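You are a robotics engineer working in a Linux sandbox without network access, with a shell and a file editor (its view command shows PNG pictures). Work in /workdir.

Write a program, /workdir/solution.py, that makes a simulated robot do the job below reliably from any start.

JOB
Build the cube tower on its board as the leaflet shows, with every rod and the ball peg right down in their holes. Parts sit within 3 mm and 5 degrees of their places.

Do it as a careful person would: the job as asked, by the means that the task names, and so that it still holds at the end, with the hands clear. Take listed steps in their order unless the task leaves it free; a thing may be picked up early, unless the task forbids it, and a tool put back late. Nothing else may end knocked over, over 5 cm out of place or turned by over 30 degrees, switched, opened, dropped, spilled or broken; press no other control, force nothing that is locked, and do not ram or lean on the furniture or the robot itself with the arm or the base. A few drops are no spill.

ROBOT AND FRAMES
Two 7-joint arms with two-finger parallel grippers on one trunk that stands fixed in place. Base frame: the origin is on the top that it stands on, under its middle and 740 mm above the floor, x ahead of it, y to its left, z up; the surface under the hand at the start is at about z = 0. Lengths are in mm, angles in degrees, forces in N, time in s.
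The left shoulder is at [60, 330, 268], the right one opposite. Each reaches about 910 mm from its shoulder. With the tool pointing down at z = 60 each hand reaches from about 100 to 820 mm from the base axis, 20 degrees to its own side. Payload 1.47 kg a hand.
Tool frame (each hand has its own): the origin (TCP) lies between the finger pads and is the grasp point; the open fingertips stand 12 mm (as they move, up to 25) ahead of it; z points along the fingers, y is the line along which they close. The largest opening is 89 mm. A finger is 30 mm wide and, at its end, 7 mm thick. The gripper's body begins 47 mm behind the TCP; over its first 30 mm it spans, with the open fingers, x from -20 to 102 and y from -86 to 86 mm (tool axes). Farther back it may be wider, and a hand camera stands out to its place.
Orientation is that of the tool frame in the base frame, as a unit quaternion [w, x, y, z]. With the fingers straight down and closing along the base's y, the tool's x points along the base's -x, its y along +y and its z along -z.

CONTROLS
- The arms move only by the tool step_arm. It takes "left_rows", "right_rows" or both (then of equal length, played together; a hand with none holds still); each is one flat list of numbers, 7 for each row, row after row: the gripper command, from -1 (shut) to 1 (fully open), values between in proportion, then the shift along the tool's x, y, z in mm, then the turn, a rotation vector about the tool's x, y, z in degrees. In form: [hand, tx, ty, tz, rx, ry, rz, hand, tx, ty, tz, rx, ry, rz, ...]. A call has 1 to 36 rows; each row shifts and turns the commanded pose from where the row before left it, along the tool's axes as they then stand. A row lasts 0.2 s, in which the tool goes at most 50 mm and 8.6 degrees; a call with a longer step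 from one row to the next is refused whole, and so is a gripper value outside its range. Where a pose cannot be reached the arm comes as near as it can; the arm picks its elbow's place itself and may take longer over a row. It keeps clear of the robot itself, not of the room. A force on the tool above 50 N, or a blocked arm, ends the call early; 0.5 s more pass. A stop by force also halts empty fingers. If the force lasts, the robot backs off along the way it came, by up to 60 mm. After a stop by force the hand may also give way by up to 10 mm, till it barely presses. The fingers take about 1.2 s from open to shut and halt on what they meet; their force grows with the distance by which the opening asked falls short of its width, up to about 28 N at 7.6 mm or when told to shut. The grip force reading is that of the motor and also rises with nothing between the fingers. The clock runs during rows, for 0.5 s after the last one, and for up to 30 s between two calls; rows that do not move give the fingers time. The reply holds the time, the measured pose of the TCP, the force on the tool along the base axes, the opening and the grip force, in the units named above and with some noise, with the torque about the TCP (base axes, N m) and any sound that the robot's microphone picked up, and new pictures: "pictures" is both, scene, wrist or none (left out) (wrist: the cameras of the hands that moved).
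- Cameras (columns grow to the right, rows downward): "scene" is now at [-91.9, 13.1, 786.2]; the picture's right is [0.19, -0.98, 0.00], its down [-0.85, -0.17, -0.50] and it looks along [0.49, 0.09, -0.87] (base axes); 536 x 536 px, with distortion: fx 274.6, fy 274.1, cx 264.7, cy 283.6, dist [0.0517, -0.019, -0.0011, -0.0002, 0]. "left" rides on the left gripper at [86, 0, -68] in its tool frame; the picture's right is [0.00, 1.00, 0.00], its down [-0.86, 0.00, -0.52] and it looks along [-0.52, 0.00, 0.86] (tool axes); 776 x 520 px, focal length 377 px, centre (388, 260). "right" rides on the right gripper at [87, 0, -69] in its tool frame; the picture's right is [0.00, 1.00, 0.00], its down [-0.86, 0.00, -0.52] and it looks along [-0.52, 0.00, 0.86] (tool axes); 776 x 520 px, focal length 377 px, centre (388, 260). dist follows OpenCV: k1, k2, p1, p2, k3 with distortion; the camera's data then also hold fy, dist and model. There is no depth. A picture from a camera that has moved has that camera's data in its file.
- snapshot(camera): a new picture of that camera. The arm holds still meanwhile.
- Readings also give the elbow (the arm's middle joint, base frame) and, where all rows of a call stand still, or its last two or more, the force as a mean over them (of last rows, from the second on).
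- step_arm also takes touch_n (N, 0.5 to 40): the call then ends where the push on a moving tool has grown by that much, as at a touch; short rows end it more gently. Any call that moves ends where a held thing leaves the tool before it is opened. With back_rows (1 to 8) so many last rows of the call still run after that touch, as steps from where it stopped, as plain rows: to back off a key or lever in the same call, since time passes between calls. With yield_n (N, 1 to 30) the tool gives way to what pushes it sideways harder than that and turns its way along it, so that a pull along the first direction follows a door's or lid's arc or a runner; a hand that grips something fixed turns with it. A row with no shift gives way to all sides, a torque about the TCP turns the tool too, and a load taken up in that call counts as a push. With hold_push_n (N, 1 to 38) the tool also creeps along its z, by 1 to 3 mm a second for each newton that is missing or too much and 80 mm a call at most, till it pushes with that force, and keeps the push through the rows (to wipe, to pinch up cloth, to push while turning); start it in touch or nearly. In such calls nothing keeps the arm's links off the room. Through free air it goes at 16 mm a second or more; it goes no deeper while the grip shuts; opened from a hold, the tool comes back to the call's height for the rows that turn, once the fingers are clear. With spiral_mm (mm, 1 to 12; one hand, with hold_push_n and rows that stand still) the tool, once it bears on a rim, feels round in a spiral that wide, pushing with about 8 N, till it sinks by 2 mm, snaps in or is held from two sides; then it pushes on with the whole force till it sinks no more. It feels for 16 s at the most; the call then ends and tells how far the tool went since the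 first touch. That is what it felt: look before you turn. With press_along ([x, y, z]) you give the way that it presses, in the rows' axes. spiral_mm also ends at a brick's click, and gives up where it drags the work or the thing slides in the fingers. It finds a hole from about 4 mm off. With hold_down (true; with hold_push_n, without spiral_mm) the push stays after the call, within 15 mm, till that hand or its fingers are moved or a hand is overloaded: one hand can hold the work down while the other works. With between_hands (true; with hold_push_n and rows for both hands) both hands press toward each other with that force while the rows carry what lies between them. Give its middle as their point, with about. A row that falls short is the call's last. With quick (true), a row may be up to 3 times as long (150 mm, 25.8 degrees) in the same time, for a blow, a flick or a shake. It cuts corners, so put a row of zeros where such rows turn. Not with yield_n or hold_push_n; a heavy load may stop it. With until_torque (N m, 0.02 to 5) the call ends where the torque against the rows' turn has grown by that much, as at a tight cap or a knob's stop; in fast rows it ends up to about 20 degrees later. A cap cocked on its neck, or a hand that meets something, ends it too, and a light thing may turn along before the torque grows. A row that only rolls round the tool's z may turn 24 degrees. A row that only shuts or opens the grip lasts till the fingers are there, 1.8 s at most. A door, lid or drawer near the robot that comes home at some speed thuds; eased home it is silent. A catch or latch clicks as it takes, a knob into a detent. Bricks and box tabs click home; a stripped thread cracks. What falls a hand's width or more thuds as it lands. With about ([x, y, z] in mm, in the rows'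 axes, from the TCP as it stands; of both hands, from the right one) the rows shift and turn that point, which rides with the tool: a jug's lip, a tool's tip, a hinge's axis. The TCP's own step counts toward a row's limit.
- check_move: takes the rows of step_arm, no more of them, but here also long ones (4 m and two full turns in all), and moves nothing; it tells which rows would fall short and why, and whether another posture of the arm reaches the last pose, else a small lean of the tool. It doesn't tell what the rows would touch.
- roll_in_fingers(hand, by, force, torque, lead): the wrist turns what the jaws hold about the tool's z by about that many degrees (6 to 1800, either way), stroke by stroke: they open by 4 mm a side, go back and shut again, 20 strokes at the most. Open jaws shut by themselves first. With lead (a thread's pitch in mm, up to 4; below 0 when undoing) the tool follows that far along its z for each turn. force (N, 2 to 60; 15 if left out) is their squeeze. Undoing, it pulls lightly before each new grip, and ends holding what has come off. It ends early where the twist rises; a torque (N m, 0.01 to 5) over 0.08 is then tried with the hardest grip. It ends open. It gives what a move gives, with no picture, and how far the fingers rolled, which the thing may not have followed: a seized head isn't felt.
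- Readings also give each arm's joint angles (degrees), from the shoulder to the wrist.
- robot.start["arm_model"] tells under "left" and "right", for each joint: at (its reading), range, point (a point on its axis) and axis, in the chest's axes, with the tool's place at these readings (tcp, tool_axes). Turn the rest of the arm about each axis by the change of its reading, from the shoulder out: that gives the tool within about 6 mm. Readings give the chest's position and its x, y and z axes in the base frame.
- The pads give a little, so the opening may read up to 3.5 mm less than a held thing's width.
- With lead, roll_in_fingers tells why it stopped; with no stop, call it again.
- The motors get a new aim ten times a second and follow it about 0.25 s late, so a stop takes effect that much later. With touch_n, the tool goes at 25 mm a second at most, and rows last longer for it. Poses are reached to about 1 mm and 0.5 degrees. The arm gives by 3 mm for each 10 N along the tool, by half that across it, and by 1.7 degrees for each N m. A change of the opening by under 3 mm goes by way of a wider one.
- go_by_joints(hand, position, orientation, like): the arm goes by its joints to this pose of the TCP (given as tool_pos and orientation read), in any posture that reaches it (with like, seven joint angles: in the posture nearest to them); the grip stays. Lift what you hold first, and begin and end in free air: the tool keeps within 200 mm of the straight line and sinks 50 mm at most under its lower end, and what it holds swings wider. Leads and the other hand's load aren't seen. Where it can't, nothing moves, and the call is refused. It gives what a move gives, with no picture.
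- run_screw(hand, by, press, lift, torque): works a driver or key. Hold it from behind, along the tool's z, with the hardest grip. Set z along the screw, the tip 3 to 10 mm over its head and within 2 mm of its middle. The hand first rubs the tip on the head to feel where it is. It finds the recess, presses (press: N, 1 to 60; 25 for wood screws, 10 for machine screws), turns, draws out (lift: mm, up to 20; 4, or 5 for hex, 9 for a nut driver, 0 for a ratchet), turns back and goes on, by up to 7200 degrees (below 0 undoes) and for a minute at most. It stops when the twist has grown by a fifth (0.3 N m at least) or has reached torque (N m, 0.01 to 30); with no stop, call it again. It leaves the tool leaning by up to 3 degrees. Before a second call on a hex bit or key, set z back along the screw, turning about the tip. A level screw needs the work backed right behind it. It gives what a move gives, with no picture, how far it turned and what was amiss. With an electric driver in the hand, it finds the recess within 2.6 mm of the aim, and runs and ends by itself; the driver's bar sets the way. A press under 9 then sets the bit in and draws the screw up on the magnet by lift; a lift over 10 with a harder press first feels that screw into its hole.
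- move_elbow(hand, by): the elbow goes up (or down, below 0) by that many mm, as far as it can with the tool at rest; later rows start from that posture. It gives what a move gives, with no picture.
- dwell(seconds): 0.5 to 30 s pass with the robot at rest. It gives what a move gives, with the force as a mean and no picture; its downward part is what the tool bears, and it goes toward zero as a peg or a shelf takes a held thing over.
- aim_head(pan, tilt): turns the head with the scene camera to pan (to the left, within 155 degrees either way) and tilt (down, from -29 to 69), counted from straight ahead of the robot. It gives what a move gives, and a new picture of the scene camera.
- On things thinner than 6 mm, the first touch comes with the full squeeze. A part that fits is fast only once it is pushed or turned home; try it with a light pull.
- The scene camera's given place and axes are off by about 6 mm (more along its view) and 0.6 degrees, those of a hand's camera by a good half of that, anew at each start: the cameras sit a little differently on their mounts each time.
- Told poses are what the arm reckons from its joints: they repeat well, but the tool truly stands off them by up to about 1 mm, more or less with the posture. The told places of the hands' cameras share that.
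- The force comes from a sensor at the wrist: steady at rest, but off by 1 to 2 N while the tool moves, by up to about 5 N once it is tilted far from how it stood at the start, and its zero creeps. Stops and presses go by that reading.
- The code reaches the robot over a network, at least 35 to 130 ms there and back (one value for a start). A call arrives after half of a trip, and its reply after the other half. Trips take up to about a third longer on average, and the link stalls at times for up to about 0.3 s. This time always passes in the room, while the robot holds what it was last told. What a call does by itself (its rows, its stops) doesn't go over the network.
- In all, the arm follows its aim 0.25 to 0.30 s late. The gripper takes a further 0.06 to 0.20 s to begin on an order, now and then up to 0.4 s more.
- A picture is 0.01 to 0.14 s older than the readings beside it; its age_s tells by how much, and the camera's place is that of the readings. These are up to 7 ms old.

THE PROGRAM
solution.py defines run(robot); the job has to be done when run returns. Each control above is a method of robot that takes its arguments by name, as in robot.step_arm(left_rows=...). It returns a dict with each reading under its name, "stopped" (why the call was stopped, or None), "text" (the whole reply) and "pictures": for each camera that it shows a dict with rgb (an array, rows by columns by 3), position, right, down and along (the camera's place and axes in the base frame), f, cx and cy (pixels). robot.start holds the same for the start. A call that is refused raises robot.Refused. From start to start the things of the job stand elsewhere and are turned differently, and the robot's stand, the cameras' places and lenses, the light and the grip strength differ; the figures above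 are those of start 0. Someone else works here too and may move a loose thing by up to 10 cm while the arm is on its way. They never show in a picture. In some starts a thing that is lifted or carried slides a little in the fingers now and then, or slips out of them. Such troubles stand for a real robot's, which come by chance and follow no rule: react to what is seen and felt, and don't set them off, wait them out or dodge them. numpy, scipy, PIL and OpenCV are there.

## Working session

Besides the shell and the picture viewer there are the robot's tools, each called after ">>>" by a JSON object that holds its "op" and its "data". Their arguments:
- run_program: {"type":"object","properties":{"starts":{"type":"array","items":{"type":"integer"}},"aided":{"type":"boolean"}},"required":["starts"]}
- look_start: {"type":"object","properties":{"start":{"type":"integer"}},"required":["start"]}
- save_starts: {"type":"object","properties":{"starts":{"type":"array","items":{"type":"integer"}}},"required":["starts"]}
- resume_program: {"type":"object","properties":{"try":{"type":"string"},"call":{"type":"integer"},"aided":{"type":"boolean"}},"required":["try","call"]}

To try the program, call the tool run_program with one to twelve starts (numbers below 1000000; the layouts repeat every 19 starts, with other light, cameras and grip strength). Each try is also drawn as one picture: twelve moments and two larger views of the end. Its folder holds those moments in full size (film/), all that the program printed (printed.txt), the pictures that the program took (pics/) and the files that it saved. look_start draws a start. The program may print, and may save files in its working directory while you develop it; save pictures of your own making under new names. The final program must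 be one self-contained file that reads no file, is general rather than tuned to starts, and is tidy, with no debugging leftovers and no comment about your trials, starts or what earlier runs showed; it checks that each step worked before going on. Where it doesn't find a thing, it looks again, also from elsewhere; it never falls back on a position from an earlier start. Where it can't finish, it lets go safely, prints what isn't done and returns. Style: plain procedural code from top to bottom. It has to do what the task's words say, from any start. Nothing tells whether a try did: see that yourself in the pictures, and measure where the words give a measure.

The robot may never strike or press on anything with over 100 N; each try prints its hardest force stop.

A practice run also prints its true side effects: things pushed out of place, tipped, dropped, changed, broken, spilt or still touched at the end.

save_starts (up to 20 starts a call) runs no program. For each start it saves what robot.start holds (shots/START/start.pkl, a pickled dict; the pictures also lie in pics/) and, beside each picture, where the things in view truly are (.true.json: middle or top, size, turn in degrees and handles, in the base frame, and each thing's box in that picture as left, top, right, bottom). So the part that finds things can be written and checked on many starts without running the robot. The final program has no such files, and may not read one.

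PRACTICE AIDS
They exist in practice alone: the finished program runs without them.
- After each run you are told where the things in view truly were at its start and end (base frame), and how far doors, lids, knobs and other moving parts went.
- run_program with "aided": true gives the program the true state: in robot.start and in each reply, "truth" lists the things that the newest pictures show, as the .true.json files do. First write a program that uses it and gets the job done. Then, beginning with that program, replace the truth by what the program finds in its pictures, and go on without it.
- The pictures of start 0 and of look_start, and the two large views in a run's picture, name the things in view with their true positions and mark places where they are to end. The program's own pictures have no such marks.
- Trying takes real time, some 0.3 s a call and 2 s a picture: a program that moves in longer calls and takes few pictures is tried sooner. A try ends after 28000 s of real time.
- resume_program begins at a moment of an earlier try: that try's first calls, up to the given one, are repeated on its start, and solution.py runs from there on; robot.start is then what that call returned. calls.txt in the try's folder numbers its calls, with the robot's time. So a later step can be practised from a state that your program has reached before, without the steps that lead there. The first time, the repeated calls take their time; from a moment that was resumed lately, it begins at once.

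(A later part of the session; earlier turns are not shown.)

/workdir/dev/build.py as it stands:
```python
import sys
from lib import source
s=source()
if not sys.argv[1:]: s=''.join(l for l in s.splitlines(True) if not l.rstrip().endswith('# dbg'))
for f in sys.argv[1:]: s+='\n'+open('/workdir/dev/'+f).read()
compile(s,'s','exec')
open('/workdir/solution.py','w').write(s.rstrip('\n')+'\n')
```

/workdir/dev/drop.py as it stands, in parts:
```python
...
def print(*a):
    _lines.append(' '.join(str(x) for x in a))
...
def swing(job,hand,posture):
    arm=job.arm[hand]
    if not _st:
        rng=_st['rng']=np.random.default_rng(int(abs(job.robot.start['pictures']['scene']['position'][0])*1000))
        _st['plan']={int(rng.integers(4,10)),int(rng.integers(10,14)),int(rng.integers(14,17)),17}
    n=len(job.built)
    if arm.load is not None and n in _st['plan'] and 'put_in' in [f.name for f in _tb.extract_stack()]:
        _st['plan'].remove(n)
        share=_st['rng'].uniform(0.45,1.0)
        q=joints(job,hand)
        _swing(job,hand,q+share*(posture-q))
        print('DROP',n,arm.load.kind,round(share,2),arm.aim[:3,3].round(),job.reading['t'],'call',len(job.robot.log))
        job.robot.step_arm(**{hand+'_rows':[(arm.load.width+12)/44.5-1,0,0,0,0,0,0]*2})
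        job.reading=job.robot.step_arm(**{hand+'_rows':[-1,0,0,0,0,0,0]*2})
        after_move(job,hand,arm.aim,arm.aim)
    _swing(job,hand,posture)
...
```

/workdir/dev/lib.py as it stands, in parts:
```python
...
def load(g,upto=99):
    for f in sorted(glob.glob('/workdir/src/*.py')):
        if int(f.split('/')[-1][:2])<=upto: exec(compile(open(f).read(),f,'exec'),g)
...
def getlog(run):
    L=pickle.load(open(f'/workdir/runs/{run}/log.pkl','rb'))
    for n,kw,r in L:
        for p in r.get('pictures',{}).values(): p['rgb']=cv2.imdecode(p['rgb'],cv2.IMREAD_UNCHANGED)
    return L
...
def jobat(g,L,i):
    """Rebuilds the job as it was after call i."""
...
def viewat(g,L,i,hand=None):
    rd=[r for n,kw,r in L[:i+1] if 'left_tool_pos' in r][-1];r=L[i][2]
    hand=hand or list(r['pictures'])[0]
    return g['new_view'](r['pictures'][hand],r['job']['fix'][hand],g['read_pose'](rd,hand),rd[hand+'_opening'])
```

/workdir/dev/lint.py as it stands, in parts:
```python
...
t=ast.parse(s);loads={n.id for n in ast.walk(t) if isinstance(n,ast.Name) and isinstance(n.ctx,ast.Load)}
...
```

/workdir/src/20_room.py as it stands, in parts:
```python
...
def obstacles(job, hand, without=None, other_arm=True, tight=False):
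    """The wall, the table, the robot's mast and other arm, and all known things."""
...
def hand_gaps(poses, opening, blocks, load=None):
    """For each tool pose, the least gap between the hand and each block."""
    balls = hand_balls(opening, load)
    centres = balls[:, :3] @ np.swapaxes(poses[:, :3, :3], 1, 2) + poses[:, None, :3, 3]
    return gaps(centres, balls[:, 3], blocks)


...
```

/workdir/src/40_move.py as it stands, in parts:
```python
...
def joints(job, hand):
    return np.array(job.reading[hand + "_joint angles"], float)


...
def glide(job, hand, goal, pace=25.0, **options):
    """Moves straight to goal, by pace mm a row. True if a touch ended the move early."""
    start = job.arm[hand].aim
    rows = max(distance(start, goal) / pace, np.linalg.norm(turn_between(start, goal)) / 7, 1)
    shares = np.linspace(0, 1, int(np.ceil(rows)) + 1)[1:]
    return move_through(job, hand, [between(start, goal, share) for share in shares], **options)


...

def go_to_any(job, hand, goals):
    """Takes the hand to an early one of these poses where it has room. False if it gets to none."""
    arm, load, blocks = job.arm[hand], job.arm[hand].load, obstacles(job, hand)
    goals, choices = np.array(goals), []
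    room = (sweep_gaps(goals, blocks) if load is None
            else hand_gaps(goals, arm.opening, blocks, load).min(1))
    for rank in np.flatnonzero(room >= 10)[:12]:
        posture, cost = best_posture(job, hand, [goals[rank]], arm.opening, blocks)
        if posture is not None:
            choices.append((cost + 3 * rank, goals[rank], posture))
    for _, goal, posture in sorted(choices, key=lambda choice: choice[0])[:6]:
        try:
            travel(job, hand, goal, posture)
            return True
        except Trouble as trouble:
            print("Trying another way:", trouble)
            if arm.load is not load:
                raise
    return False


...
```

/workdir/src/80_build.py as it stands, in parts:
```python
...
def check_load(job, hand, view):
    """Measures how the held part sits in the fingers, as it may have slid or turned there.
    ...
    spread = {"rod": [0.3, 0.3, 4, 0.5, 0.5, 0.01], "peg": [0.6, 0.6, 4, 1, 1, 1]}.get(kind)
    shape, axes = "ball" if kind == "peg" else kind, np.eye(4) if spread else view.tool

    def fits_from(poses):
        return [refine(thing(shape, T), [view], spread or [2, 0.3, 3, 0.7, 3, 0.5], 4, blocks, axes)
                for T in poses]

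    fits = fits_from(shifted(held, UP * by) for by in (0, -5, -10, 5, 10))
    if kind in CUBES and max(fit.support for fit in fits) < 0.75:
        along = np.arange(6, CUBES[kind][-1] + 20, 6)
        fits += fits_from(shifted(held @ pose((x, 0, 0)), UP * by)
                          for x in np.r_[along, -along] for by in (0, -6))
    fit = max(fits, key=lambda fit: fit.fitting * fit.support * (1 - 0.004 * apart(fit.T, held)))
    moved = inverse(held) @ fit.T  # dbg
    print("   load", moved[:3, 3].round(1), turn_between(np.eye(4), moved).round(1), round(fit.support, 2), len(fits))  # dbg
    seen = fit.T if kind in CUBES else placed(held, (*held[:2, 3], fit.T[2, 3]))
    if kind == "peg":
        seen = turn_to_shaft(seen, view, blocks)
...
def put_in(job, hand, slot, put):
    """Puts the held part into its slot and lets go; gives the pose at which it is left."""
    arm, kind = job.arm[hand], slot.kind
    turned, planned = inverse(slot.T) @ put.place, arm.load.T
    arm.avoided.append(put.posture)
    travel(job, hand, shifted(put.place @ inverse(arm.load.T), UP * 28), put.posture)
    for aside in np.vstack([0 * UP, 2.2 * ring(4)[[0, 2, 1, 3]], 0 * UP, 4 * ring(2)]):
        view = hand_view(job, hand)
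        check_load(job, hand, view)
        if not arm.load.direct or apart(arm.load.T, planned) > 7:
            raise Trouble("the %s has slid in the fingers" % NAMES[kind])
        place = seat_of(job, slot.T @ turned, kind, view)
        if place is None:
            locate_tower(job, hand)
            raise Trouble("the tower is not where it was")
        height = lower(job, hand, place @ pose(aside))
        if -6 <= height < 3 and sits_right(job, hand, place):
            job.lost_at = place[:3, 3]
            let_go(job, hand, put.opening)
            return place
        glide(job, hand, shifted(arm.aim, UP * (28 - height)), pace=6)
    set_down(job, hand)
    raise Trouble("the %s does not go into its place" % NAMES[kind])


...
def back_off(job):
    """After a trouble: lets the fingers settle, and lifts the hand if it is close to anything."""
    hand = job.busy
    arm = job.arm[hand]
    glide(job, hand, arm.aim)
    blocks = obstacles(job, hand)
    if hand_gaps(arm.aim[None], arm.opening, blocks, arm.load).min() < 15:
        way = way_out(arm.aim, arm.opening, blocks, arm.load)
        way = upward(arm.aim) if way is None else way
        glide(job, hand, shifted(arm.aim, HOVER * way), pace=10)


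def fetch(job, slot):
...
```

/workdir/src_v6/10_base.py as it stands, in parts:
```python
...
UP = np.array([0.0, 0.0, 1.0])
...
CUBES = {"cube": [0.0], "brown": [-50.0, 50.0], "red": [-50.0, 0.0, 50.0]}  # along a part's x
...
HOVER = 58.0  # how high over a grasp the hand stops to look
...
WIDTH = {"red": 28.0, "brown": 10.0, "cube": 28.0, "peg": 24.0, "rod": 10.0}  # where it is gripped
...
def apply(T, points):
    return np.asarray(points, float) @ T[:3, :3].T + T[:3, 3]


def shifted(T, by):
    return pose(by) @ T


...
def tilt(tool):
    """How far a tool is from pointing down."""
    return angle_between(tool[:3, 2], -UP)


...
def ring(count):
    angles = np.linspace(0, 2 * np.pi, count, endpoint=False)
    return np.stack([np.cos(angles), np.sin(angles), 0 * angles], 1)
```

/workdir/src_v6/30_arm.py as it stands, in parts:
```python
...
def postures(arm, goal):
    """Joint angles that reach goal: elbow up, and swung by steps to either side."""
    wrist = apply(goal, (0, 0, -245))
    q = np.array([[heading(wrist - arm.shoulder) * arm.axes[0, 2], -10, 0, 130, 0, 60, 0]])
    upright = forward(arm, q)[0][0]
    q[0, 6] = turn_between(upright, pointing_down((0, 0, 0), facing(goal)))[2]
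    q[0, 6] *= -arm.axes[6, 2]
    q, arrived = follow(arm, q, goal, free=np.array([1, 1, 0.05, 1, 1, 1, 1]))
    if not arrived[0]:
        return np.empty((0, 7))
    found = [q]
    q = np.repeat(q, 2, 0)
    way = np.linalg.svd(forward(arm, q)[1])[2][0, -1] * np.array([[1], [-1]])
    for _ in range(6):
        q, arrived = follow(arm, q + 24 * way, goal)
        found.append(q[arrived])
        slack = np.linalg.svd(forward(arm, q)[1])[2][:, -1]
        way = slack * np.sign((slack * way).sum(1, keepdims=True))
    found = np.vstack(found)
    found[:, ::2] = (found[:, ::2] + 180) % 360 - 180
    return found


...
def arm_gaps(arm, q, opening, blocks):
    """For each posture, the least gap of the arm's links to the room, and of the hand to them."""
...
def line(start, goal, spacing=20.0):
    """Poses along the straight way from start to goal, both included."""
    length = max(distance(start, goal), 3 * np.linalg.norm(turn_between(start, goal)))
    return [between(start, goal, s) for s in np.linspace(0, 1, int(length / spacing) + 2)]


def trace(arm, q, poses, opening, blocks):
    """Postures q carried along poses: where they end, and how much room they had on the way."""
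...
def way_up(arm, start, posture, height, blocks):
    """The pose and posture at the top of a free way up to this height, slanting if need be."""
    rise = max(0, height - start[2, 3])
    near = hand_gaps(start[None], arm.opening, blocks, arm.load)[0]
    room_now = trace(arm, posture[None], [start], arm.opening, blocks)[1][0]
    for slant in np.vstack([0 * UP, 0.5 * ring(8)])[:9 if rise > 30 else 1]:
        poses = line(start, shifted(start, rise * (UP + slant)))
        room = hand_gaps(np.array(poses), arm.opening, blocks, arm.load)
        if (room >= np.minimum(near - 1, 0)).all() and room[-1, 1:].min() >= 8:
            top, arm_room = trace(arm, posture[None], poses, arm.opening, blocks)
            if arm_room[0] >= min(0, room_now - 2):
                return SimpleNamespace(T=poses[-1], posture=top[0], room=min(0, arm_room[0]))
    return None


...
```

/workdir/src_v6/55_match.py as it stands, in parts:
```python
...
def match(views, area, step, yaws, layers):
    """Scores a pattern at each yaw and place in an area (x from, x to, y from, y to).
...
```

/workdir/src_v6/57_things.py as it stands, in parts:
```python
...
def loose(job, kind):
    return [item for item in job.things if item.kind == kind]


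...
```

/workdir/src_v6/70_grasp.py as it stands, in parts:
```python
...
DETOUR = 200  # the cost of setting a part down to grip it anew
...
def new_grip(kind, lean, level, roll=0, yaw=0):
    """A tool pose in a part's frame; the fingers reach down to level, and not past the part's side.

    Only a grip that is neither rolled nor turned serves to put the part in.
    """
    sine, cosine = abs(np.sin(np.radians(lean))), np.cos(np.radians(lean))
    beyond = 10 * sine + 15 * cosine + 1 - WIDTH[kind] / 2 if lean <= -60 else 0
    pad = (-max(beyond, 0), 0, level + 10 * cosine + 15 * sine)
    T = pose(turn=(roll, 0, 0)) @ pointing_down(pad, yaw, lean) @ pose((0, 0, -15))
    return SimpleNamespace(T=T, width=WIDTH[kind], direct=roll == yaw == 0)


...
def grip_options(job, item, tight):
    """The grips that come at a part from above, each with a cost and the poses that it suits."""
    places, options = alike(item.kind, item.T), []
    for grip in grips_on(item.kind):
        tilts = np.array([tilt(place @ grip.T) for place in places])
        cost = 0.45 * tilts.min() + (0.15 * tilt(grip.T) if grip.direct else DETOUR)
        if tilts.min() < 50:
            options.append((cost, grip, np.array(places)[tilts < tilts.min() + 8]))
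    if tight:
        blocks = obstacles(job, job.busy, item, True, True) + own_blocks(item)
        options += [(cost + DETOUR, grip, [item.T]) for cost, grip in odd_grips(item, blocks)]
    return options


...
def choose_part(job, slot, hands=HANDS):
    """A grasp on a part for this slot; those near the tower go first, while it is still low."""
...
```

```bash
cd /workdir; python3 - <<'E'
def sub(f,a,b):
    s=open(f).read();assert s.count(a)==1,(f,a,s.count(a));open(f,'w').write(s.replace(a,b))
# A
sub('src/80_build.py','''    if kind in CUBES and max(fit.support for fit in fits) < 0.75:
        along''','''    unsure = max(fit.support for fit in fits) < 0.75
    if unsure and kind == "rod":
        fits += fits_from(shifted(held, UP * by) for by in (-14, -18, -22, -26))
    if unsure and kind in CUBES:
        along''')
sub('src/80_build.py','UP * (28 - height)), pace=6)','UP * max(28 - height, 20)), pace=6)')
# B
sub('src/40_move.py','''def go_to_any(job, hand, goals):''','''def ease_arm(job, hand):
    """Where the arm's links are close to something, shifts the hand to give them more room."""
    arm, blocks, q = job.arm[hand], obstacles(job, hand), joints(job, hand)[None]
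    most, goal = arm_gaps(arm, q, arm.opening, blocks)[0] + 5, None
    for step in np.vstack([UP, -UP, ring(8)]) * 50 if most < 15 else ():
        poses = line(arm.aim, shifted(arm.aim, step))
        end, least = trace(arm, q, poses[1:], arm.opening, blocks)
        room = arm_gaps(arm, end, arm.opening, blocks)[0]
        free = hand_gaps(np.array(poses), arm.opening, blocks, arm.load).min() >= 10
        if free and room > most and least[0] > -30:
            most, goal = room, poses[-1]
    if goal is not None:
        glide(job, hand, goal, pace=10)


def folded(arm, tool):
    """Whether the wrist is so nearly over the arm's foot that a small move may swing the elbow."""
    return np.linalg.norm((apply(tool, WRIST) - arm.shoulder)[:2]) < 135


def go_to_any(job, hand, goals):''')
sub('src/40_move.py','''    for rank in np.flatnonzero(room >= 10)[:12]:''','''    for rank in np.flatnonzero((room >= 10) & [not folded(arm, goal) for goal in goals])[:12]:''')
sub('src/30_arm.py','wrist = apply(goal, (0, 0, -245))','wrist = apply(goal, WRIST)')
sub('src/30_arm.py','''    for slant in np.vstack([0 * UP, 0.5 * ring(8)])[:9 if rise > 30 else 1]:
''','''    slants = np.vstack([0 * UP, 0.5 * ring(8)])[:9 if rise > 30 else 1]
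    for least, slant in product({min(10, room_now - 2): 0, min(0, room_now - 2): 0}, slants):
''')
sub('src/30_arm.py','if arm_room[0] >= min(0, room_now - 2):','if arm_room[0] >= least:')
s=open('src/30_arm.py').read().replace('product({min(10, room_now - 2): 0, min(0, room_now - 2): 0}, slants)','product(np.minimum((10, 0), room_now - 2), slants)');open('src/30_arm.py','w').write(s)
sub('src/80_build.py','''        glide(job, hand, shifted(arm.aim, HOVER * way), pace=10)
''','''        glide(job, hand, shifted(arm.aim, HOVER * way), pace=10)
    ease_arm(job, hand)
''')
# C
sub('src/70_grasp.py','''    return SimpleNamespace(T=T, width=WIDTH[kind], direct=roll == yaw == 0)
''','''    blind = 2 * max(0, 36 - abs(lean + 46)) if kind == "peg" else 0  # the ball hides the shaft
    return SimpleNamespace(T=T, width=WIDTH[kind], direct=roll == yaw == 0,
                           cost=0.15 * tilt(T) + blind)
''')
sub('src/70_grasp.py','(0.15 * tilt(grip.T) if grip.direct else DETOUR)','(grip.cost if grip.direct else DETOUR)')
E
sed -n 1,62p src/10_base.py
```

```text
"""Builds the cube tower of the leaflet on its board, with two arms and their hand cameras.

Lengths are in mm, angles in degrees, forces in N. A pose is a 4 x 4 matrix in the base frame.
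"""
from itertools import product
from types import SimpleNamespace

import cv2
import numpy as np
from scipy.optimize import least_squares
from scipy.spatial.transform import Rotation

# ---------------------------------------------------------------- the kit and the leaflet

HANDS = ("left", "right")
OTHER = {"left": "right", "right": "left"}
SIDE = {"left": 1, "right": -1}
UP = np.array([0.0, 0.0, 1.0])
CORNERS = np.array(list(product((-1, 1), repeat=3)))
CONTRAST = np.array([[0.33, 0.33, 0.33], [1.5, -1.5, 0], [0, 1.5, -1.5]]).T  # light and two hues

BOARD_HALF = np.array([90.0, 90.0, 10.0])
BOARD_HOLES = np.array([(x, y, 10.0) for x in (-50, 0, 50) for y in (-50, 0, 50)])
RACK_HALF = np.array([66.0, 40.0, 10.0])
RACK_HOLES = np.array([(x, y, 10.0) for x in (-44, 0, 44) for y in (-22, 22)])
CUBES = {"cube": [0.0], "brown": [-50.0, 50.0], "red": [-50.0, 0.0, 50.0]}  # along a part's x
CUBE_HALF, ROD_HALF, ROD_RADIUS, BALL_RADIUS, PEG_REACH = 14.0, 24.0, 5.0, 12.0, 30.0
HOLE_DEPTH, RACK_DEPTH, HOLE_RADIUS, CHAMFER = 11.0, 12.0, 5.2, 1.2
LEAFLET_WIDTH, LEAFLET_HEIGHT, LEAFLET_SLOPE = 420.0, 300.0, 60.0
LEAFLET_COLUMNS, LEAFLET_ROWS = np.linspace(-202, 202, 5), np.linspace(6, 270, 4)  # its grid

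# The leaflet's steps: the part, its places (x, y) on the board, the height of its middle (of
# the peg: its ball's) above the table, and the direction of a link.
STEPS = [
    ("rod", [(50, 50), (50, -50), (-50, 50), (-50, -50)], 33.0, 0),
    ("brown", [(50, 0), (-50, 0)], 60.0, 90),
    ("rod", [(50, 50), (50, -50), (-50, 50), (-50, -50)], 87.0, 0),
    ("red", [(0, 50), (0, -50)], 114.0, 0),
    ("rod", [(0, 50), (0, -50)], 141.0, 0),
    ("red", [(0, 0)], 168.0, 90),
    ("rod", [(0, 0)], 195.0, 0),
    ("cube", [(0, 0)], 222.0, 0),
    ("peg", [(0, 0)], 255.0, 0),
]
HOVER = 58.0  # how high over a grasp the hand stops to look
KIT = {"rack": 2, "red": 3, "brown": 2, "cube": 1, "peg": 1, "rod": 11}
WIDTH = {"red": 28.0, "brown": 10.0, "cube": 28.0, "peg": 24.0, "rod": 10.0}  # where it is gripped
NAMES = {"rod": "rod", "brown": "brown link", "red": "red link", "cube": "cube", "peg": "ball peg"}


class Trouble(Exception):
    """A step that did not work and may be tried again."""


# ---------------------------------------------------------------- geometry

def pose(position=(0, 0, 0), turn=(0, 0, 0)):
    """The pose at this position, turned by this rotation vector."""
    T = np.eye(4)
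    T[:3, :3] = Rotation.from_rotvec(np.array(turn, float), degrees=True).as_matrix()
    T[:3, 3] = position
    return T
```

```bash
cd /workdir; sed -i 's|^HOVER = 58.0 .*|&\nWRIST = (0, 0, -245)  # where the wrist is, in the tool frame|' src/10_base.py; cd dev; python3 lint.py | grep -v shadows; cat > t_v7.py <<'E'
from lib import *
load(globals())
import time
L=getlog('028_start147')
for i in (407,413,422,428):
    job=jobat(globals(),L,i);job.arm['left'].load.direct=True;check_load(job,'left',viewat(globals(),L,i))
    print('  truth',[t['centre'] for t in L[i][2]['truth'] if 'rod'==t['name'][-3:] and t['centre'][2]>170],job.arm['left'].aim[:3,3].round())
L=getlog('028_start139')
def glide(job,hand,goal,**k): print('glide by',(goal-job.arm[hand].aim)[:3,3].round(),arm_gaps(job.arm[hand],trace(job.arm[hand],joints(job,hand)[None],line(job.arm[hand].aim,goal),10.,obstacles(job,hand))[0],10.,obstacles(job,hand)))
for i in (353,357):
    job=jobat(globals(),L,i);ease_arm(job,'left')
del L
for run in ('028_start133','028_start137','028_start145','028_start149','028_start151'):
    L=pickle.load(open(f'/workdir/runs/{run}/log.pkl','rb'))
    for i,(n,kw,r) in enumerate(L):
        if n=='snapshot' and r['where'][-2]=='take' and len(r['job']['built'])==17 and not any(r['job']['load'].values()):
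            job=jobat(globals(),L,i);it=loose(job,'peg')[0];it.fallen=it.T[2,2]<.9
            p=choose_part(job,job.slots[0]);print(run,i,it.T[:3,3].round(),it.fallen,p and (p.hand,round(tilt(p.grip.T)),round(p.cost)))
E
python3 t_v7.py
```

```text
twice x
twice y
unused local match {'score'}
2169 lines
   load [ 0.  -0.6  0.1] [ 0.3 -0.3 -0. ] 0.97 5
  truth [] [314. 158. 112.]
   load [ -0.   -0.4 -19.1] [-0.  -0.2  0. ] 0.98 9
  truth [[336.0, -81.0, 206.0]] [336. -82. 247.]
   load [  0.   -0.3 -19.1] [ 0.2 -0.1 -0. ] 0.97 9
  truth [[335.0, -79.0, 203.0]] [335. -80. 245.]
   load [  0.   -0.3 -18.8] [ 0.4  0.  -0. ] 0.97 9
  truth [[335.0, -80.0, 204.0]] [335. -80. 245.]
glide by [ 35. -35.   0.] [36.25758215]
glide by [ 35. -35.   0.] [16.77958054]
028_start133 457 [ 385. -287.   30.] False ('right', 0, 0)
028_start133 506 [ 606. -317.   12.] True ('right', 90, 30)
028_start137 544 [ 313. -319.   38.] False ('right', 0, 9)
028_start137 564 [ 398. -343.   11.] True ('right', 75, 40)
028_start145 443 [ 301. -298.   38.] False ('right', 12, 7)
028_start145 465 [ 345. -188.   12.] False ('right', 48, 130)
028_start145 479 [ 345. -188.   12.] True ('right', 76, 300)
028_start145 500 [ 433. -280.   12.] True ('right', 90, 37)
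028_start149 482 [ 345. -336.   30.] False ('right', 0, 5)
028_start149 506 [ 361. -189.  130.] False ('right', 37, 315)
028_start149 527 [ 398. -333.   30.] False ('right', 0, 0)
028_start151 483 [ 307. -315.   38.] False ('right', 12, 8)
028_start151 506 [ 266. -149.   12.] True ('right', 75, 48)
```

```bash
cd /workdir/dev; cp -r ../src ../src_v7; sed -i 's/uniform(0.45,1.0)/uniform(0.2,1.0)/' drop.py; cat rec.py drop.py > recdrop.py; python3 build.py recdrop.py
```

```text
(no output)
```

>>> {"op": "run_program", "data": {"starts": [134,136,138,140,142,144,146,148,150,158], "aided": true}}

```text
start 134: the program ran to its end; ended at 904 s after 540 calls; force stops 0; side effects: none; picture: runs/029_start134/film.png
truly, at the start (base frame, mm): silver rod middle [237.0, 297.0, 32.0], turned -97.0 degrees; silver rod middle [231.0, 253.0, 32.0], turned -97.0 degrees; silver rod middle [226.0, 210.0, 32.0], turned -97.0 degrees; silver rod middle [280.0, 291.0, 32.0], turned -97.0 degrees; brown two-cube link middle [365.0, 332.0, 14.0], turned 105.0 degrees; brown two-cube link middle [498.0, 168.0, 14.0], turned 66.0 degrees; silver rod middle [275.0, 248.0, 32.0], turned -97.0 degrees; silver rod middle [269.0, 204.0, 32.0], turned -97.0 degrees; silver rod middle [171.0, -122.0, 32.0], turned -87.0 degrees; silver rod middle [173.0, -166.0, 32.0], turned -87.0 degrees; red three-cube link middle [501.0, -35.0, 14.0], turned -52.0 degrees; red three-cube link middle [557.0, -264.0, 14.0], turned -132.0 degrees; silver rod middle [175.0, -210.0, 32.0], turned -87.0 degrees; silver rod middle [215.0, -120.0, 32.0], turned -87.0 degrees; red three-cube link middle [152.0, 30.0, 14.0], turned -103.0 degrees; silver rod middle [217.0, -164.0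, 32.0], turned -87.0 degrees
truly, at the end (base frame, mm): silver rod middle [335.0, 20.0, 195.0], turned -120.0 degrees; brown two-cube link middle [285.0, 20.0, 60.0], turned 90.0 degrees; brown two-cube link middle [385.0, 20.0, 60.0], turned -90.0 degrees; silver rod middle [285.0, 70.0, 87.0], turned 35.0 degrees; silver rod middle [385.0, 70.0, 87.0], turned -80.0 degrees; red three-cube link middle [335.0, 70.0, 114.0], turned 0.0 degrees; red three-cube link middle [335.0, 20.0, 168.0], turned 90.0 degrees; red three-cube link middle [335.0, -30.0, 114.0], turned 0.0 degrees; silver rod middle [285.0, -30.0, 33.0], turned -79.0 degrees; brown cube middle [335.0, 20.0, 222.0], turned -90.0 degrees; yellow ball peg middle [335.0, 20.0, 245.0], turned -111.0 degrees; rod rack middle [253.0, 251.0, 10.0], turned -97.0 degrees; rod rack middle [195.0, -165.0, 10.0], turned -87.0 degrees
4 drops, 7 retries; ['The tower is built.', 'real 1517 s, cpu 132 s, calls 541']

start 136: the program ran to its end; ended at 2060 s after 1101 calls; force stops 0; side effects: none; picture: runs/029_start136/film.png
truly, at the start (base frame, mm): silver rod middle [275.0, 154.0, 32.0], turned -102.0 degrees; silver rod middle [266.0, 111.0, 32.0], turned -102.0 degrees; silver rod middle [257.0, 68.0, 32.0], turned -102.0 degrees; silver rod middle [318.0, 145.0, 32.0], turned -102.0 degrees; brown two-cube link middle [241.0, 311.0, 14.0], turned 42.0 degrees; brown two-cube link middle [424.0, 108.0, 14.0], turned -40.0 degrees; silver rod middle [309.0, 102.0, 32.0], turned -102.0 degrees; silver rod middle [300.0, 59.0, 32.0], turned -102.0 degrees; red three-cube link middle [422.0, -296.0, 14.0], turned -74.0 degrees; red three-cube link middle [521.0, -311.0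, 14.0], turned -71.0 degrees; red three-cube link middle [490.0, -48.0, 14.0], turned 83.0 degrees; brown cube middle [383.0, 226.0, 14.0], turned -24.0 degrees; yellow ball peg middle [427.0, -401.0, 21.0], turned 5.0 degrees; tower board middle [335.0, -80.0, 10.0], turned -90.0 degrees; rod rack middle [287.0, 106.0, 10.0], turned -102.0 degrees; rod rack middle [274.0, -279.0, 10.0], turned -96.0 degrees
truly, at the end (base frame, mm): silver rod middle [336.0, -129.0, 141.0], turned -120.0 degrees; silver rod middle [336.0, -30.0, 141.0], turned 165.0 degrees; brown two-cube link middle [285.0, -80.0, 60.0], turned -90.0 degrees; brown two-cube link middle [385.0, -80.0, 60.0], turned -90.0 degrees; silver rod middle [385.0, -30.0, 87.0], turned -100.0 degrees; silver rod middle [385.0, -30.0, 33.0], turned -100.0 degrees; silver rod middle [285.0, -30.0, 33.0], turned -80.0 degrees; red three-cube link middle [335.0, -130.0, 114.0], turned 0.0 degrees; red three-cube link middle [338.0, -80.0, 168.0], turned 90.0 degrees; silver rod middle [340.0, -81.0, 195.0], turned -83.0 degrees; silver rod middle [285.0, -130.0, 33.0], turned -80.0 degrees; red three-cube link middle [335.0, -30.0, 114.0], turned 180.0 degrees; silver rod middle [285.0, -130.0, 87.0], turned -53.0 degrees; brown cube middle [344.0, -82.0, 222.0], turned -1.0 degrees; yellow ball peg middle [302.0, -87.0, 29.0], turned -101.0 degrees; rod rack middle [274.0, -279.0, 10.0], turned -96.0 degrees
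4 drops, 32 retries; ['Not done: still to put in: ball peg', 'real 3292 s, cpu 574 s, calls 1102']

start 138: the program ran to its end; ended at 2949 s after 1516 calls; force stops 0; side effects: none; picture: runs/029_start138/film.png
truly, at the start (base frame, mm): silver rod middle [409.0, 146.0, 32.0], turned -107.0 degrees; silver rod middle [395.0, 104.0, 32.0], turned -107.0 degrees; silver rod middle [382.0, 62.0, 32.0], turned -107.0 degrees; silver rod middle [451.0, 133.0, 32.0], turned -107.0 degrees; brown two-cube link middle [282.0, 140.0, 14.0], turned 106.0 degrees; brown two-cube link middle [586.0, 124.0, 14.0], turned -136.0 degrees; silver rod middle [437.0, 91.0, 32.0], turned -107.0 degrees; silver rod middle [424.0, 49.0, 32.0], turned -107.0 degrees; red three-cube link middle [448.0, -348.0, 14.0], turned -64.0 degrees; red three-cube link middle [388.0, -499.0, 14.0], turned -145.0 degrees; silver rod middle [286.0, -345.0, 32.0], turned -115.0 degrees; red three-cube link middle [487.0, -110.0, 14.0], turned -89.0 degrees; silver rod middle [267.0, -385.0, 32.0], turned -115.0 degrees; brown cube middle [560.0, 259.0, 14.0], turned -26.0 degrees; yellow ball peg middle [248.0, -424.0, 29.0], turned -115.0 degrees; rod rack middle [416.0, 97.0, 10.0], turned -107.0 degrees
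truly, at the end (base frame, mm): silver rod middle [336.0, -130.0, 195.0], turned -140.0 degrees; brown two-cube link middle [285.0, -130.0, 60.0], turned 90.0 degrees; brown two-cube link middle [385.0, -130.0, 60.0], turned 90.0 degrees; red three-cube link middle [335.0, -180.0, 114.0], turned 0.0 degrees; red three-cube link middle [335.0, -130.0, 168.0], turned -90.0 degrees; silver rod middle [285.0, -180.0, 33.0], turned -77.0 degrees; red three-cube link middle [335.0, -80.0, 114.0], turned 180.0 degrees; silver rod middle [285.0, -180.0, 87.0], turned 96.0 degrees; brown cube middle [332.0, -100.0, 34.0], turned -30.0 degrees; yellow ball peg middle [248.0, -424.0, 29.0], turned -115.0 degrees; rod rack middle [416.0, 97.0, 10.0], turned -107.0 degrees; rod rack middle [247.0, -375.0, 10.0], turned -115.0 degrees
3 drops, 38 retries; ['Not done: still to put in: cube, ball peg', 'real 4214 s, cpu 565 s, calls 1517']

start 140: the program ran to its end; ended at 3183 s after 1362 calls; force stops 0; side effects: none; picture: runs/029_start140/film.png
truly, at the start (base frame, mm): brown two-cube link middle [198.0, 290.0, 14.0], turned 6.0 degrees; brown two-cube link middle [386.0, 189.0, 14.0], turned -148.0 degrees; silver rod middle [231.0, 130.0, 32.0], turned -60.0 degrees; red three-cube link middle [192.0, -223.0, 14.0], turned 98.0 degrees; red three-cube link middle [495.0, -399.0, 14.0], turned 81.0 degrees; red three-cube link middle [475.0, -5.0, 14.0], turned 87.0 degrees; brown cube middle [497.0, 225.0, 14.0], turned 123.0 degrees; yellow ball peg middle [390.0, -350.0, 21.0], turned -53.0 degrees; leaflet middle [682.0, -72.0, 133.0], turned -90.0 degrees; rod rack middle [191.0, 157.0, 10.0], turned -60.0 degrees; rod rack middle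 [332.0, -288.0, 10.0], turned -78.0 degrees; tower board middle [335.0, -30.0, 10.0], turned -90.0 degrees
truly, at the end (base frame, mm): silver rod middle [384.0, 20.0, 33.0], turned -40.0 degrees; brown two-cube link middle [284.0, -30.0, 60.0], turned 90.0 degrees; brown two-cube link middle [384.0, -30.0, 60.0], turned 90.0 degrees; silver rod middle [284.0, -80.0, 33.0], turned -98.0 degrees; red three-cube link middle [335.0, -80.0, 114.0], turned -180.0 degrees; red three-cube link middle [335.0, -30.0, 168.0], turned -90.0 degrees; silver rod middle [384.0, 21.0, 87.0], turned -59.0 degrees; red three-cube link middle [334.0, 20.0, 114.0], turned 0.0 degrees; brown cube middle [497.0, 225.0, 14.0], turned 123.0 degrees; yellow ball peg middle [390.0, -350.0, 21.0], turned -53.0 degrees; rod rack middle [332.0, -287.0, 10.0], turned -77.0 degrees; rod rack middle [190.0, 157.0, 10.0], turned -60.0 degrees
2 drops, 25 retries; ['Not done: still to put in: rod, cube, ball peg', 'real 4910 s, cpu 967 s, calls 1363']

start 142: the program ran to its end; ended at 883 s after 535 calls; force stops 0; side effects: none; picture: runs/029_start142/film.png
truly, at the start (base frame, mm): silver rod middle [360.0, 172.0, 32.0], turned -96.0 degrees; silver rod middle [356.0, 128.0, 32.0], turned -96.0 degrees; silver rod middle [351.0, 84.0, 32.0], turned -96.0 degrees; silver rod middle [404.0, 167.0, 32.0], turned -96.0 degrees; brown two-cube link middle [263.0, 312.0, 14.0], turned 147.0 degrees; brown two-cube link middle [527.0, 282.0, 14.0], turned 173.0 degrees; silver rod middle [399.0, 123.0, 32.0], turned -96.0 degrees; silver rod middle [394.0, 80.0, 32.0], turned -96.0 degrees; silver rod middle [327.0, -226.0, 32.0], turned -102.0 degrees; silver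 rod middle [318.0, -269.0, 32.0], turned -102.0 degrees; red three-cube link middle [116.0, -152.0, 14.0], turned 69.0 degrees; red three-cube link middle [513.0, -286.0, 14.0], turned 70.0 degrees; silver rod middle [309.0, -312.0, 32.0], turned -102.0 degrees; silver rod middle [370.0, -235.0, 32.0], turned -102.0 degrees; red three-cube link middle [506.0, -20.0, 14.0], turned 75.0 degrees; silver rod middle [361.0, -278.0, 32.0], turned -102.0 degrees
truly, at the end (base frame, mm): silver rod middle [285.0, -130.0, 33.0], turned -120.0 degrees; brown two-cube link middle [285.0, -80.0, 60.0], turned 90.0 degrees; brown two-cube link middle [385.0, -80.0, 60.0], turned 90.0 degrees; red three-cube link middle [335.0, -130.0, 114.0], turned 0.0 degrees; red three-cube link middle [335.0, -80.0, 168.0], turned 90.0 degrees; silver rod middle [285.0, -130.0, 87.0], turned -59.0 degrees; silver rod middle [385.0, -130.0, 33.0], turned -80.0 degrees; red three-cube link middle [335.0, -30.0, 114.0], turned 0.0 degrees; brown cube middle [335.0, -80.0, 222.0], turned 0.0 degrees; yellow ball peg middle [335.0, -80.0, 245.0], turned 82.0 degrees; rod rack middle [375.0, 123.0, 10.0], turned -97.0 degrees; rod rack middle [339.0, -274.0, 10.0], turned -102.0 degrees
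4 drops, 9 retries; ['The tower is built.', 'real 1456 s, cpu 136 s, calls 536']

start 144: the program ran to its end; ended at 991 s after 581 calls; force stops 0; side effects: none; picture: runs/029_start144/film.png
truly, at the start (base frame, mm): silver rod middle [272.0, 180.0, 32.0], turned -105.0 degrees; silver rod middle [261.0, 138.0, 32.0], turned -105.0 degrees; silver rod middle [315.0, 169.0, 32.0], turned -105.0 degrees; brown two-cube link middle [410.0, 154.0, 14.0], turned -121.0 degrees; brown two-cube link middle [609.0, 202.0, 14.0], turned -106.0 degrees; silver rod middle [303.0, 126.0, 32.0], turned -105.0 degrees; silver rod middle [292.0, 84.0, 32.0], turned -105.0 degrees; silver rod middle [288.0, -223.0, 32.0], turned -96.0 degrees; silver rod middle [284.0, -266.0, 32.0], turned -96.0 degrees; red three-cube link middle [78.0, -180.0, 14.0], turned 114.0 degrees; red three-cube link middle [463.0, -233.0, 14.0], turned 85.0 degrees; silver rod middle [279.0, -310.0, 32.0], turned -96.0 degrees; silver rod middle [332.0, -227.0, 32.0], turned -96.0 degrees; red three-cube link middle [503.0, -28.0, 14.0], turned 85.0 degrees; silver rod middle [327.0, -271.0, 32.0], turned -96.0 degrees; brown cube middle [377.0, 294.0, 14.0], turned 41.0 degrees
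truly, at the end (base frame, mm): silver rod middle [336.0, -80.0, 195.0], turned -120.0 degrees; silver rod middle [285.0, -130.0, 87.0], turned -120.0 degrees; silver rod middle [285.0, -130.0, 33.0], turned -120.0 degrees; silver rod middle [335.0, -130.0, 141.0], turned -140.0 degrees; brown two-cube link middle [385.0, -80.0, 60.0], turned 90.0 degrees; brown two-cube link middle [285.0, -80.0, 60.0], turned 90.0 degrees; red three-cube link middle [335.0, -80.0, 168.0], turned 90.0 degrees; red three-cube link middle [335.0, -30.0, 114.0], turned 0.0 degrees; silver rod middle [335.0, -30.0, 141.0], turned -80.0 degrees; red three-cube link middle [335.0, -130.0, 114.0], turned 0.0 degrees; brown cube middle [335.0, -80.0, 222.0], turned -180.0 degrees; yellow ball peg middle [336.0, -80.0, 245.0], turned 59.0 degrees; rod rack middle [281.0, 132.0, 10.0], turned -105.0 degrees; rod rack middle [305.0, -269.0, 10.0], turned -96.0 degrees
4 drops, 15 retries; ['The tower is built.', 'real 1619 s, cpu 140 s, calls 582']

start 146: the program ran to its end; ended at 639 s after 359 calls; force stops 0; side effects: none; picture: runs/029_start146/film.png
truly, at the start (base frame, mm): silver rod middle [212.0, 337.0, 32.0], turned -63.0 degrees; silver rod middle [231.0, 297.0, 32.0], turned -63.0 degrees; silver rod middle [251.0, 258.0, 32.0], turned -63.0 degrees; brown two-cube link middle [432.0, 382.0, 14.0], turned 87.0 degrees; brown two-cube link middle [539.0, 423.0, 14.0], turned 49.0 degrees; silver rod middle [271.0, 317.0, 32.0], turned -63.0 degrees; silver rod middle [290.0, 278.0, 32.0], turned -63.0 degrees; silver rod middle [274.0, -33.0, 32.0], turned -102.0 degrees; silver rod middle [264.0, -76.0, 32.0], turned -102.0 degrees; red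 three-cube link middle [133.0, -150.0, 14.0], turned -165.0 degrees; red three-cube link middle [496.0, -118.0, 14.0], turned 127.0 degrees; silver rod middle [255.0, -119.0, 32.0], turned -102.0 degrees; silver rod middle [317.0, -42.0, 32.0], turned -102.0 degrees; red three-cube link middle [521.0, 58.0, 14.0], turned -106.0 degrees; silver rod middle [307.0, -85.0, 32.0], turned -102.0 degrees; brown cube middle [367.0, 530.0, 14.0], turned 27.0 degrees
truly, at the end (base frame, mm): silver rod middle [356.0, 176.0, 63.0], turned -123.0 degrees; silver rod middle [386.0, 168.0, 33.0], turned -81.0 degrees; silver rod middle [251.0, 356.0, 32.0], turned -64.0 degrees; brown two-cube link middle [369.0, 121.0, 49.0], turned -76.0 degrees; brown two-cube link middle [286.0, 119.0, 60.0], turned -91.0 degrees; silver rod middle [270.0, 317.0, 32.0], turned -64.0 degrees; silver rod middle [383.0, 70.0, 33.0], turned -91.0 degrees; silver rod middle [414.0, -221.0, 5.0], turned 107.0 degrees; red three-cube link middle [133.0, -150.0, 14.0], turned -165.0 degrees; red three-cube link middle [496.0, -118.0, 14.0], turned 127.0 degrees; silver rod middle [255.0, -119.0, 32.0], turned -102.0 degrees; silver rod middle [285.0, 69.0, 33.0], turned -101.0 degrees; red three-cube link middle [521.0, 58.0, 14.0], turned -106.0 degrees; silver rod middle [307.0, -85.0, 32.0], turned -102.0 degrees; brown cube middle [367.0, 530.0, 14.0], turned 27.0 degrees; yellow ball peg middle [369.0, -85.0, 21.0], turned 44.0 degrees
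1 drops, 20 retries; ['Not done: still to put in: rod, rod, rod, red link, red link, rod, rod, red link, rod, cube, ball peg', 'real 1168 s, cpu 111 s, calls 360']

start 148: the program ran to its end; ended at 1411 s after 823 calls; force stops 0; side effects: none; picture: runs/029_start148/film.png
truly, at the start (base frame, mm): silver rod middle [161.0, 61.0, 32.0], turned -63.0 degrees; silver rod middle [180.0, 120.0, 32.0], turned -63.0 degrees; brown two-cube link middle [231.0, 270.0, 14.0], turned -6.0 degrees; brown two-cube link middle [567.0, 118.0, 14.0], turned -178.0 degrees; silver rod middle [200.0, 81.0, 32.0], turned -63.0 degrees; silver rod middle [165.0, -288.0, 32.0], turned -81.0 degrees; silver rod middle [172.0, -332.0, 32.0], turned -81.0 degrees; red three-cube link middle [345.0, -310.0, 14.0], turned 122.0 degrees; red three-cube link middle [443.0, -355.0, 14.0], turned -84.0 degrees; silver rod middle [179.0, -375.0, 32.0], turned -81.0 degrees; silver rod middle [209.0, -282.0, 32.0], turned -81.0 degrees; red three-cube link middle [441.0, -124.0, 14.0], turned -106.0 degrees; silver rod middle [215.0, -325.0, 32.0], turned -81.0 degrees; brown cube middle [480.0, 179.0, 14.0], turned -90.0 degrees; yellow ball peg middle [296.0, -427.0, 21.0], turned 157.0 degrees; leaflet middle [605.0, -159.0, 133.0], turned -93.0 degrees
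truly, at the end (base frame, mm): brown two-cube link middle [335.0, -129.0, 60.0], turned -90.0 degrees; brown two-cube link middle [235.0, -130.0, 60.0], turned -90.0 degrees; silver rod middle [236.0, -180.0, 87.0], turned -80.0 degrees; silver rod middle [235.0, -180.0, 33.0], turned -80.0 degrees; red three-cube link middle [285.0, -79.0, 114.0], turned -180.0 degrees; red three-cube link middle [285.0, -179.0, 114.0], turned 1.0 degrees; silver rod middle [335.0, -179.0, 33.0], turned -80.0 degrees; red three-cube link middle [286.0, -129.0, 168.0], turned 90.0 degrees; brown cube middle [286.0, -129.0, 222.0], turned 91.0 degrees; yellow ball peg middle [286.0, -129.0, 245.0], turned -79.0 degrees; rod rack middle [193.0, -327.0, 10.0], turned -81.0 degrees; rod rack middle [181.0, 71.0, 10.0], turned -63.0 degrees
4 drops, 21 retries; ['The tower is built.', 'real 2047 s, cpu 191 s, calls 824']

start 150: the program ran to its end; ended at 1201 s after 666 calls; force stops 0; side effects: none; picture: runs/029_start150/film.png
truly, at the start (base frame, mm): silver rod middle [325.0, 204.0, 32.0], turned -113.0 degrees; brown two-cube link middle [398.0, 102.0, 14.0], turned 78.0 degrees; brown two-cube link middle [551.0, 247.0, 14.0], turned -34.0 degrees; silver rod middle [308.0, 164.0, 32.0], turned -113.0 degrees; red three-cube link middle [379.0, -277.0, 14.0], turned 105.0 degrees; red three-cube link middle [524.0, -409.0, 14.0], turned -4.0 degrees; red three-cube link middle [446.0, -253.0, 14.0], turned -95.0 degrees; brown cube middle [410.0, 281.0, 14.0], turned -58.0 degrees; yellow ball peg middle [365.0, -435.0, 21.0], turned 30.0 degrees; leaflet middle [611.0, -111.0, 133.0], turned -89.0 degrees; rod rack middle [288.0, 172.0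, 10.0], turned -113.0 degrees; tower board middle [335.0, -80.0, 10.0], turned -90.0 degrees; rod rack middle [183.0, -270.0, 10.0], turned -65.0 degrees
truly, at the end (base frame, mm): silver rod middle [285.0, -131.0, 87.0], turned -140.0 degrees; brown two-cube link middle [385.0, -81.0, 60.0], turned 90.0 degrees; brown two-cube link middle [285.0, -81.0, 60.0], turned -90.0 degrees; silver rod middle [285.0, -31.0, 87.0], turned -140.0 degrees; silver rod middle [385.0, -31.0, 87.0], turned -121.0 degrees; silver rod middle [285.0, -131.0, 33.0], turned -80.0 degrees; red three-cube link middle [335.0, -131.0, 114.0], turned -180.0 degrees; red three-cube link middle [338.0, -81.0, 168.0], turned 90.0 degrees; silver rod middle [341.0, -82.0, 195.0], turned 102.0 degrees; red three-cube link middle [335.0, -31.0, 114.0], turned -180.0 degrees; brown cube middle [345.0, -84.0, 222.0], turned -179.0 degrees; yellow ball peg middle [347.0, -284.0, 9.0], turned 98.0 degrees; rod rack middle [287.0, 171.0, 10.0], turned -113.0 degrees; rod rack middle [183.0, -271.0, 10.0], turned -65.0 degrees
4 drops, 24 retries; ['Not done: still to put in: ball peg', 'real 2026 s, cpu 219 s, calls 667']

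start 158: the program ran to its end; ended at 2258 s after 1261 calls; force stops 0; side effects: none; picture: runs/029_start158/film.png
truly, at the start (base frame, mm): brown two-cube link middle [82.0, 196.0, 14.0], turned -161.0 degrees; brown two-cube link middle [485.0, 173.0, 14.0], turned 43.0 degrees; red three-cube link middle [395.0, -376.0, 14.0], turned 93.0 degrees; red three-cube link middle [489.0, -485.0, 14.0], turned -124.0 degrees; red three-cube link middle [435.0, -84.0, 14.0], turned 81.0 degrees; brown cube middle [288.0, 238.0, 14.0], turned -76.0 degrees; leaflet middle [593.0, -138.0, 133.0], turned -90.0 degrees; rod rack middle [240.0, -328.0, 10.0], turned -67.0 degrees; tower board middle [285.0, -130.0, 10.0], turned -90.0 degrees
truly, at the end (base frame, mm): silver rod middle [234.0, -179.0, 87.0], turned -154.0 degrees; silver rod middle [234.0, -179.0, 33.0], turned -100.0 degrees; brown two-cube link middle [235.0, -129.0, 60.0], turned 90.0 degrees; brown two-cube link middle [334.0, -130.0, 60.0], turned -90.0 degrees; silver rod middle [334.0, -180.0, 33.0], turned -140.0 degrees; red three-cube link middle [285.0, -179.0, 114.0], turned 180.0 degrees; red three-cube link middle [285.0, -129.0, 168.0], turned -90.0 degrees; silver rod middle [285.0, -129.0, 195.0], turned -22.0 degrees; red three-cube link middle [285.0, -79.0, 114.0], turned 0.0 degrees; brown cube middle [263.0, -177.0, 34.0], turned -91.0 degrees; yellow ball peg middle [212.0, -455.0, 21.0], turned -20.0 degrees; rod rack middle [240.0, -328.0, 10.0], turned -67.0 degrees
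3 drops, 23 retries; ['Not done: still to put in: cube, ball peg', 'real 3495 s, cpu 486 s, calls 1262']
```

```bash
cd /workdir/dev; python3 build.py; grep -cE "dbg|DROP|pickle|truth" ../solution.py
```

```text
0
```

```bash
cd /workdir/runs; for n in 150 136; do echo "== $n"; tac 029_start$n/lines.txt | awk '{print} /DROP/{exit}' | tac | grep -vE "^   (load|shaft)" | cut -c1-70 | head -n 17; done; for n in 146 140; do echo "== $n"; tac 029_start$n/lines.txt | awk '{print} /DROP/{exit}' | tac | grep -vE "^   (load|shaft|seat)" | cut -c1-80 | head -n 13; done; cd ../dev; python3 - <<'E'
import pickle
for n in (150,136):
    L=pickle.load(open(f'/workdir/runs/029_start{n}/log.pkl','rb'));last=None
    for i,(nm,kw,r) in enumerate(L):
        for t in r.get('truth',[]):
            if t['name']=='brown cube' and t['centre'][2]>215 and t['centre'][2]<225 and (last is None or abs(t['centre'][0]-last[0])+abs(t['centre'][1]-last[1])>3):
                last=t['centre'];print(n,i,r['where'][-3:-1],last)
E
```

```text
== 150
DROP 17 peg 0.96 [343. -94. 295.] 738.2 call 449
Trying again: the ball peg slipped out of the fingers
  fallen peg [ 385.1 -131.5  138.5] 76 False 0.98
peg right 75 [ 385.1 -131.5  138.5] 764.9 37
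   seat [ 1.  -0.6] 0.24 1.0
   seat [ 1.5 -0.6] 0.27 1.0
   tower 0.7033470273017883 [334.4 -83.4  10.1] 0.18895189350039326 0.
Trying again: the tower is not where it was
   seat [0.7 1.2] 0.3 1.0
   seat [0.8 1.3] 0.24 1.0
   tower 0.7040555477142334 [334.3 -83.5  10.2] 0.1296284544400887 0.8
Trying again: the tower is not where it was
   seat [0.8 1.1] 0.25 1.0
   seat [ 0.9 -1.6] 0.21 1.0
   tower 0.704806923866272 [334.2 -83.4  10.2] 0.18705235165386278 0.7
Trying again: the tower is not where it was
   seat [0.9 1.3] 0.21 1.0
== 136
DROP 17 peg 0.59 [ 411. -200.  273.] 724.2 call 460
Trying again: the ball peg slipped out of the fingers
  fallen peg [ 406.  -210.6   12. ] 76 False 0.97
peg right 75 [ 406.  -210.6   12. ] 739.8 35
   seat [0.1 1.2] 0.78 1.0
      6.4
      1.5
      -1.3
   sits [ 1.4 -0.1  1.9] 0.3
   built [-0.8  1.3  0.9] [-0. -0. -0.] 0.22 1.0
Trying again: the ball peg does not seem to sit in its place
  fallen peg [294.1 -86.9  32. ] 76 False 0.77
Trying again: no ball peg can be gripped
  fallen peg [293.8 -87.   32. ] 76 False 0.68
Trying again: no ball peg can be gripped
  fallen peg [292.6 -87.2  30. ] 0 False 0.76
Trying again: no ball peg can be gripped
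== 146
DROP 7 rod 0.91 [375.  56. 138.] 270.5 call 177
Trying again: the rod has slid in the fingers
      7.5
      -5.6
   sits [-0.4  0.8  1.3] 0.4
   built [-0.8  0.3 -1.7] [-0.5 -0.2 -0. ] 0.03 1.0
Trying again: the rod does not seem to sit in its place
  fallen rod [406.8 -76.3   5. ] 90 False 0.79
rod right 90 [406.8 -76.3   5. ] 303.7 21
   tower 0.8914117813110352 [335.  119.2  10.2] -0.6455417759763038 0.8956310679
Trying again: the tower is not where it was
   tower 0.8947282433509827 [335.  119.    9.9] -0.6044081603188776 0.8840579710
Trying again: the tower is not where it was
== 140
DROP 12 rod 0.83 [358. -36. 194.] 508.6 call 300
Trying again: the rod slipped out of the fingers
  fallen rod [356.  -36.9  44. ] 0 False 0.62
rod right 0 [356.  -36.9  44. ] 525.7 278
Trying again: the rod has to be gripped another way
  fallen rod [ 363.6 -325.4   44. ] 0 False 0.57
rod right 0 [ 310.7 -292.7   32. ] 612.5 11
      0.7
   sits [0.4 0.7 0.1] 0.3
   built [-0.7 -0.3 -0. ] [-0.5  0.3 -0. ] 0.87 1.0
  fallen rod [333.9  20.1  44. ] 0 False 0.64
rod left 45 [333.9  20.1  44. ] 676.0 296
Trying again: the rod is no longer where it was
150 432 ['glide', 'move_through'] [336.0, -82.0, 222.0]
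150 450 ['put_in', 'travel'] [347.0, -84.0, 222.0]
136 443 ['glide', 'move_through'] [336.0, -80.0, 222.0]
136 486 ['glide', 'move_through'] [340.0, -80.0, 222.0]
136 488 ['glide', 'move_through'] [343.0, -79.0, 221.0]
136 490 ['glide', 'move_through'] [347.0, -82.0, 221.0]
```

```bash
cd /workdir/dev; python3 - <<'E'
import pickle,glob,re,numpy as np
from collections import Counter
for f in sorted(glob.glob('/workdir/runs/0[12]*/lines.txt')):
    if int(f.split('/')[3][:3])<15: continue
    t=open(f).read().split('\n');g=None;hs=[]
    for l in t:
        if re.match(r'(peg|rod|red|cube|brown) (left|right)',l): g=l.split()[2] if l.startswith('peg') else None;hs=[]
        elif g and re.fullmatch(r'      -?[\d.]+',l): hs.append(float(l))
        elif g and l.startswith('   built'):
            if len(hs)>1 or int(g)>30: print(f.split('/')[3],'lean',g,hs,l.split()[-2])
            else: Counter.n=getattr(Counter,'n',0)+1
            g=None
print('from above, in at once:',Counter.n)
L=pickle.load(open('/workdir/runs/029_start140/log.pkl','rb'));seen={}
for i,(nm,kw,r) in enumerate(L[300:],300):
    for t in r.get('truth',[]):
        if t['name']=='silver rod' and round(t['centre'][2]) not in(32,33,87,141,195) and t['centre'][2]<60: seen.setdefault(tuple(np.round(np.array(t['centre'])/8)*8),[]).append(i)
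for k,v in seen.items(): print(np.array(k),v[0],v[-1],len(v))
E
```

```text
015_start125 lean 0 [-0.1, -0.2, 10.0, -0.5, -0.5, -0.7] 1.0
015_start127 lean 0 [-1.5, -1.1, -0.7, 9.1, 5.3, 3.2, 2.8, 2.1] 0.08
015_start128 lean 12 [-1.2, -1.1] 1.0
015_start130 lean 0 [-0.8, -0.8] 1.0
015_start131 lean 0 [-0.8, -0.8, -0.7] 0.94
027_start161 lean 75 [-1.6] 1.0
028_start133 lean 75 [-3.9] 1.0
028_start137 lean 60 [5.4, -0.3] 0.22
028_start145 lean 75 [-3.0] 1.0
028_start151 lean 60 [-4.9] 1.0
029_start134 lean 90 [-3.4] 1.0
029_start136 lean 75 [6.4, 1.5, -1.3] 0.22
029_start142 lean 75 [-1.3] 1.0
029_start144 lean 75 [-4.4] 1.0
029_start148 lean 75 [-3.2] 0.97
from above, in at once: 21
[360. -40.  48.] 300 315 16
[ 472. -232.   56.] 321 321 1
[ 472. -232.   24.] 322 1362 568
[ 312. -288.   48.] 351 351 1
[ 320. -336.   48.] 390 390 1
```

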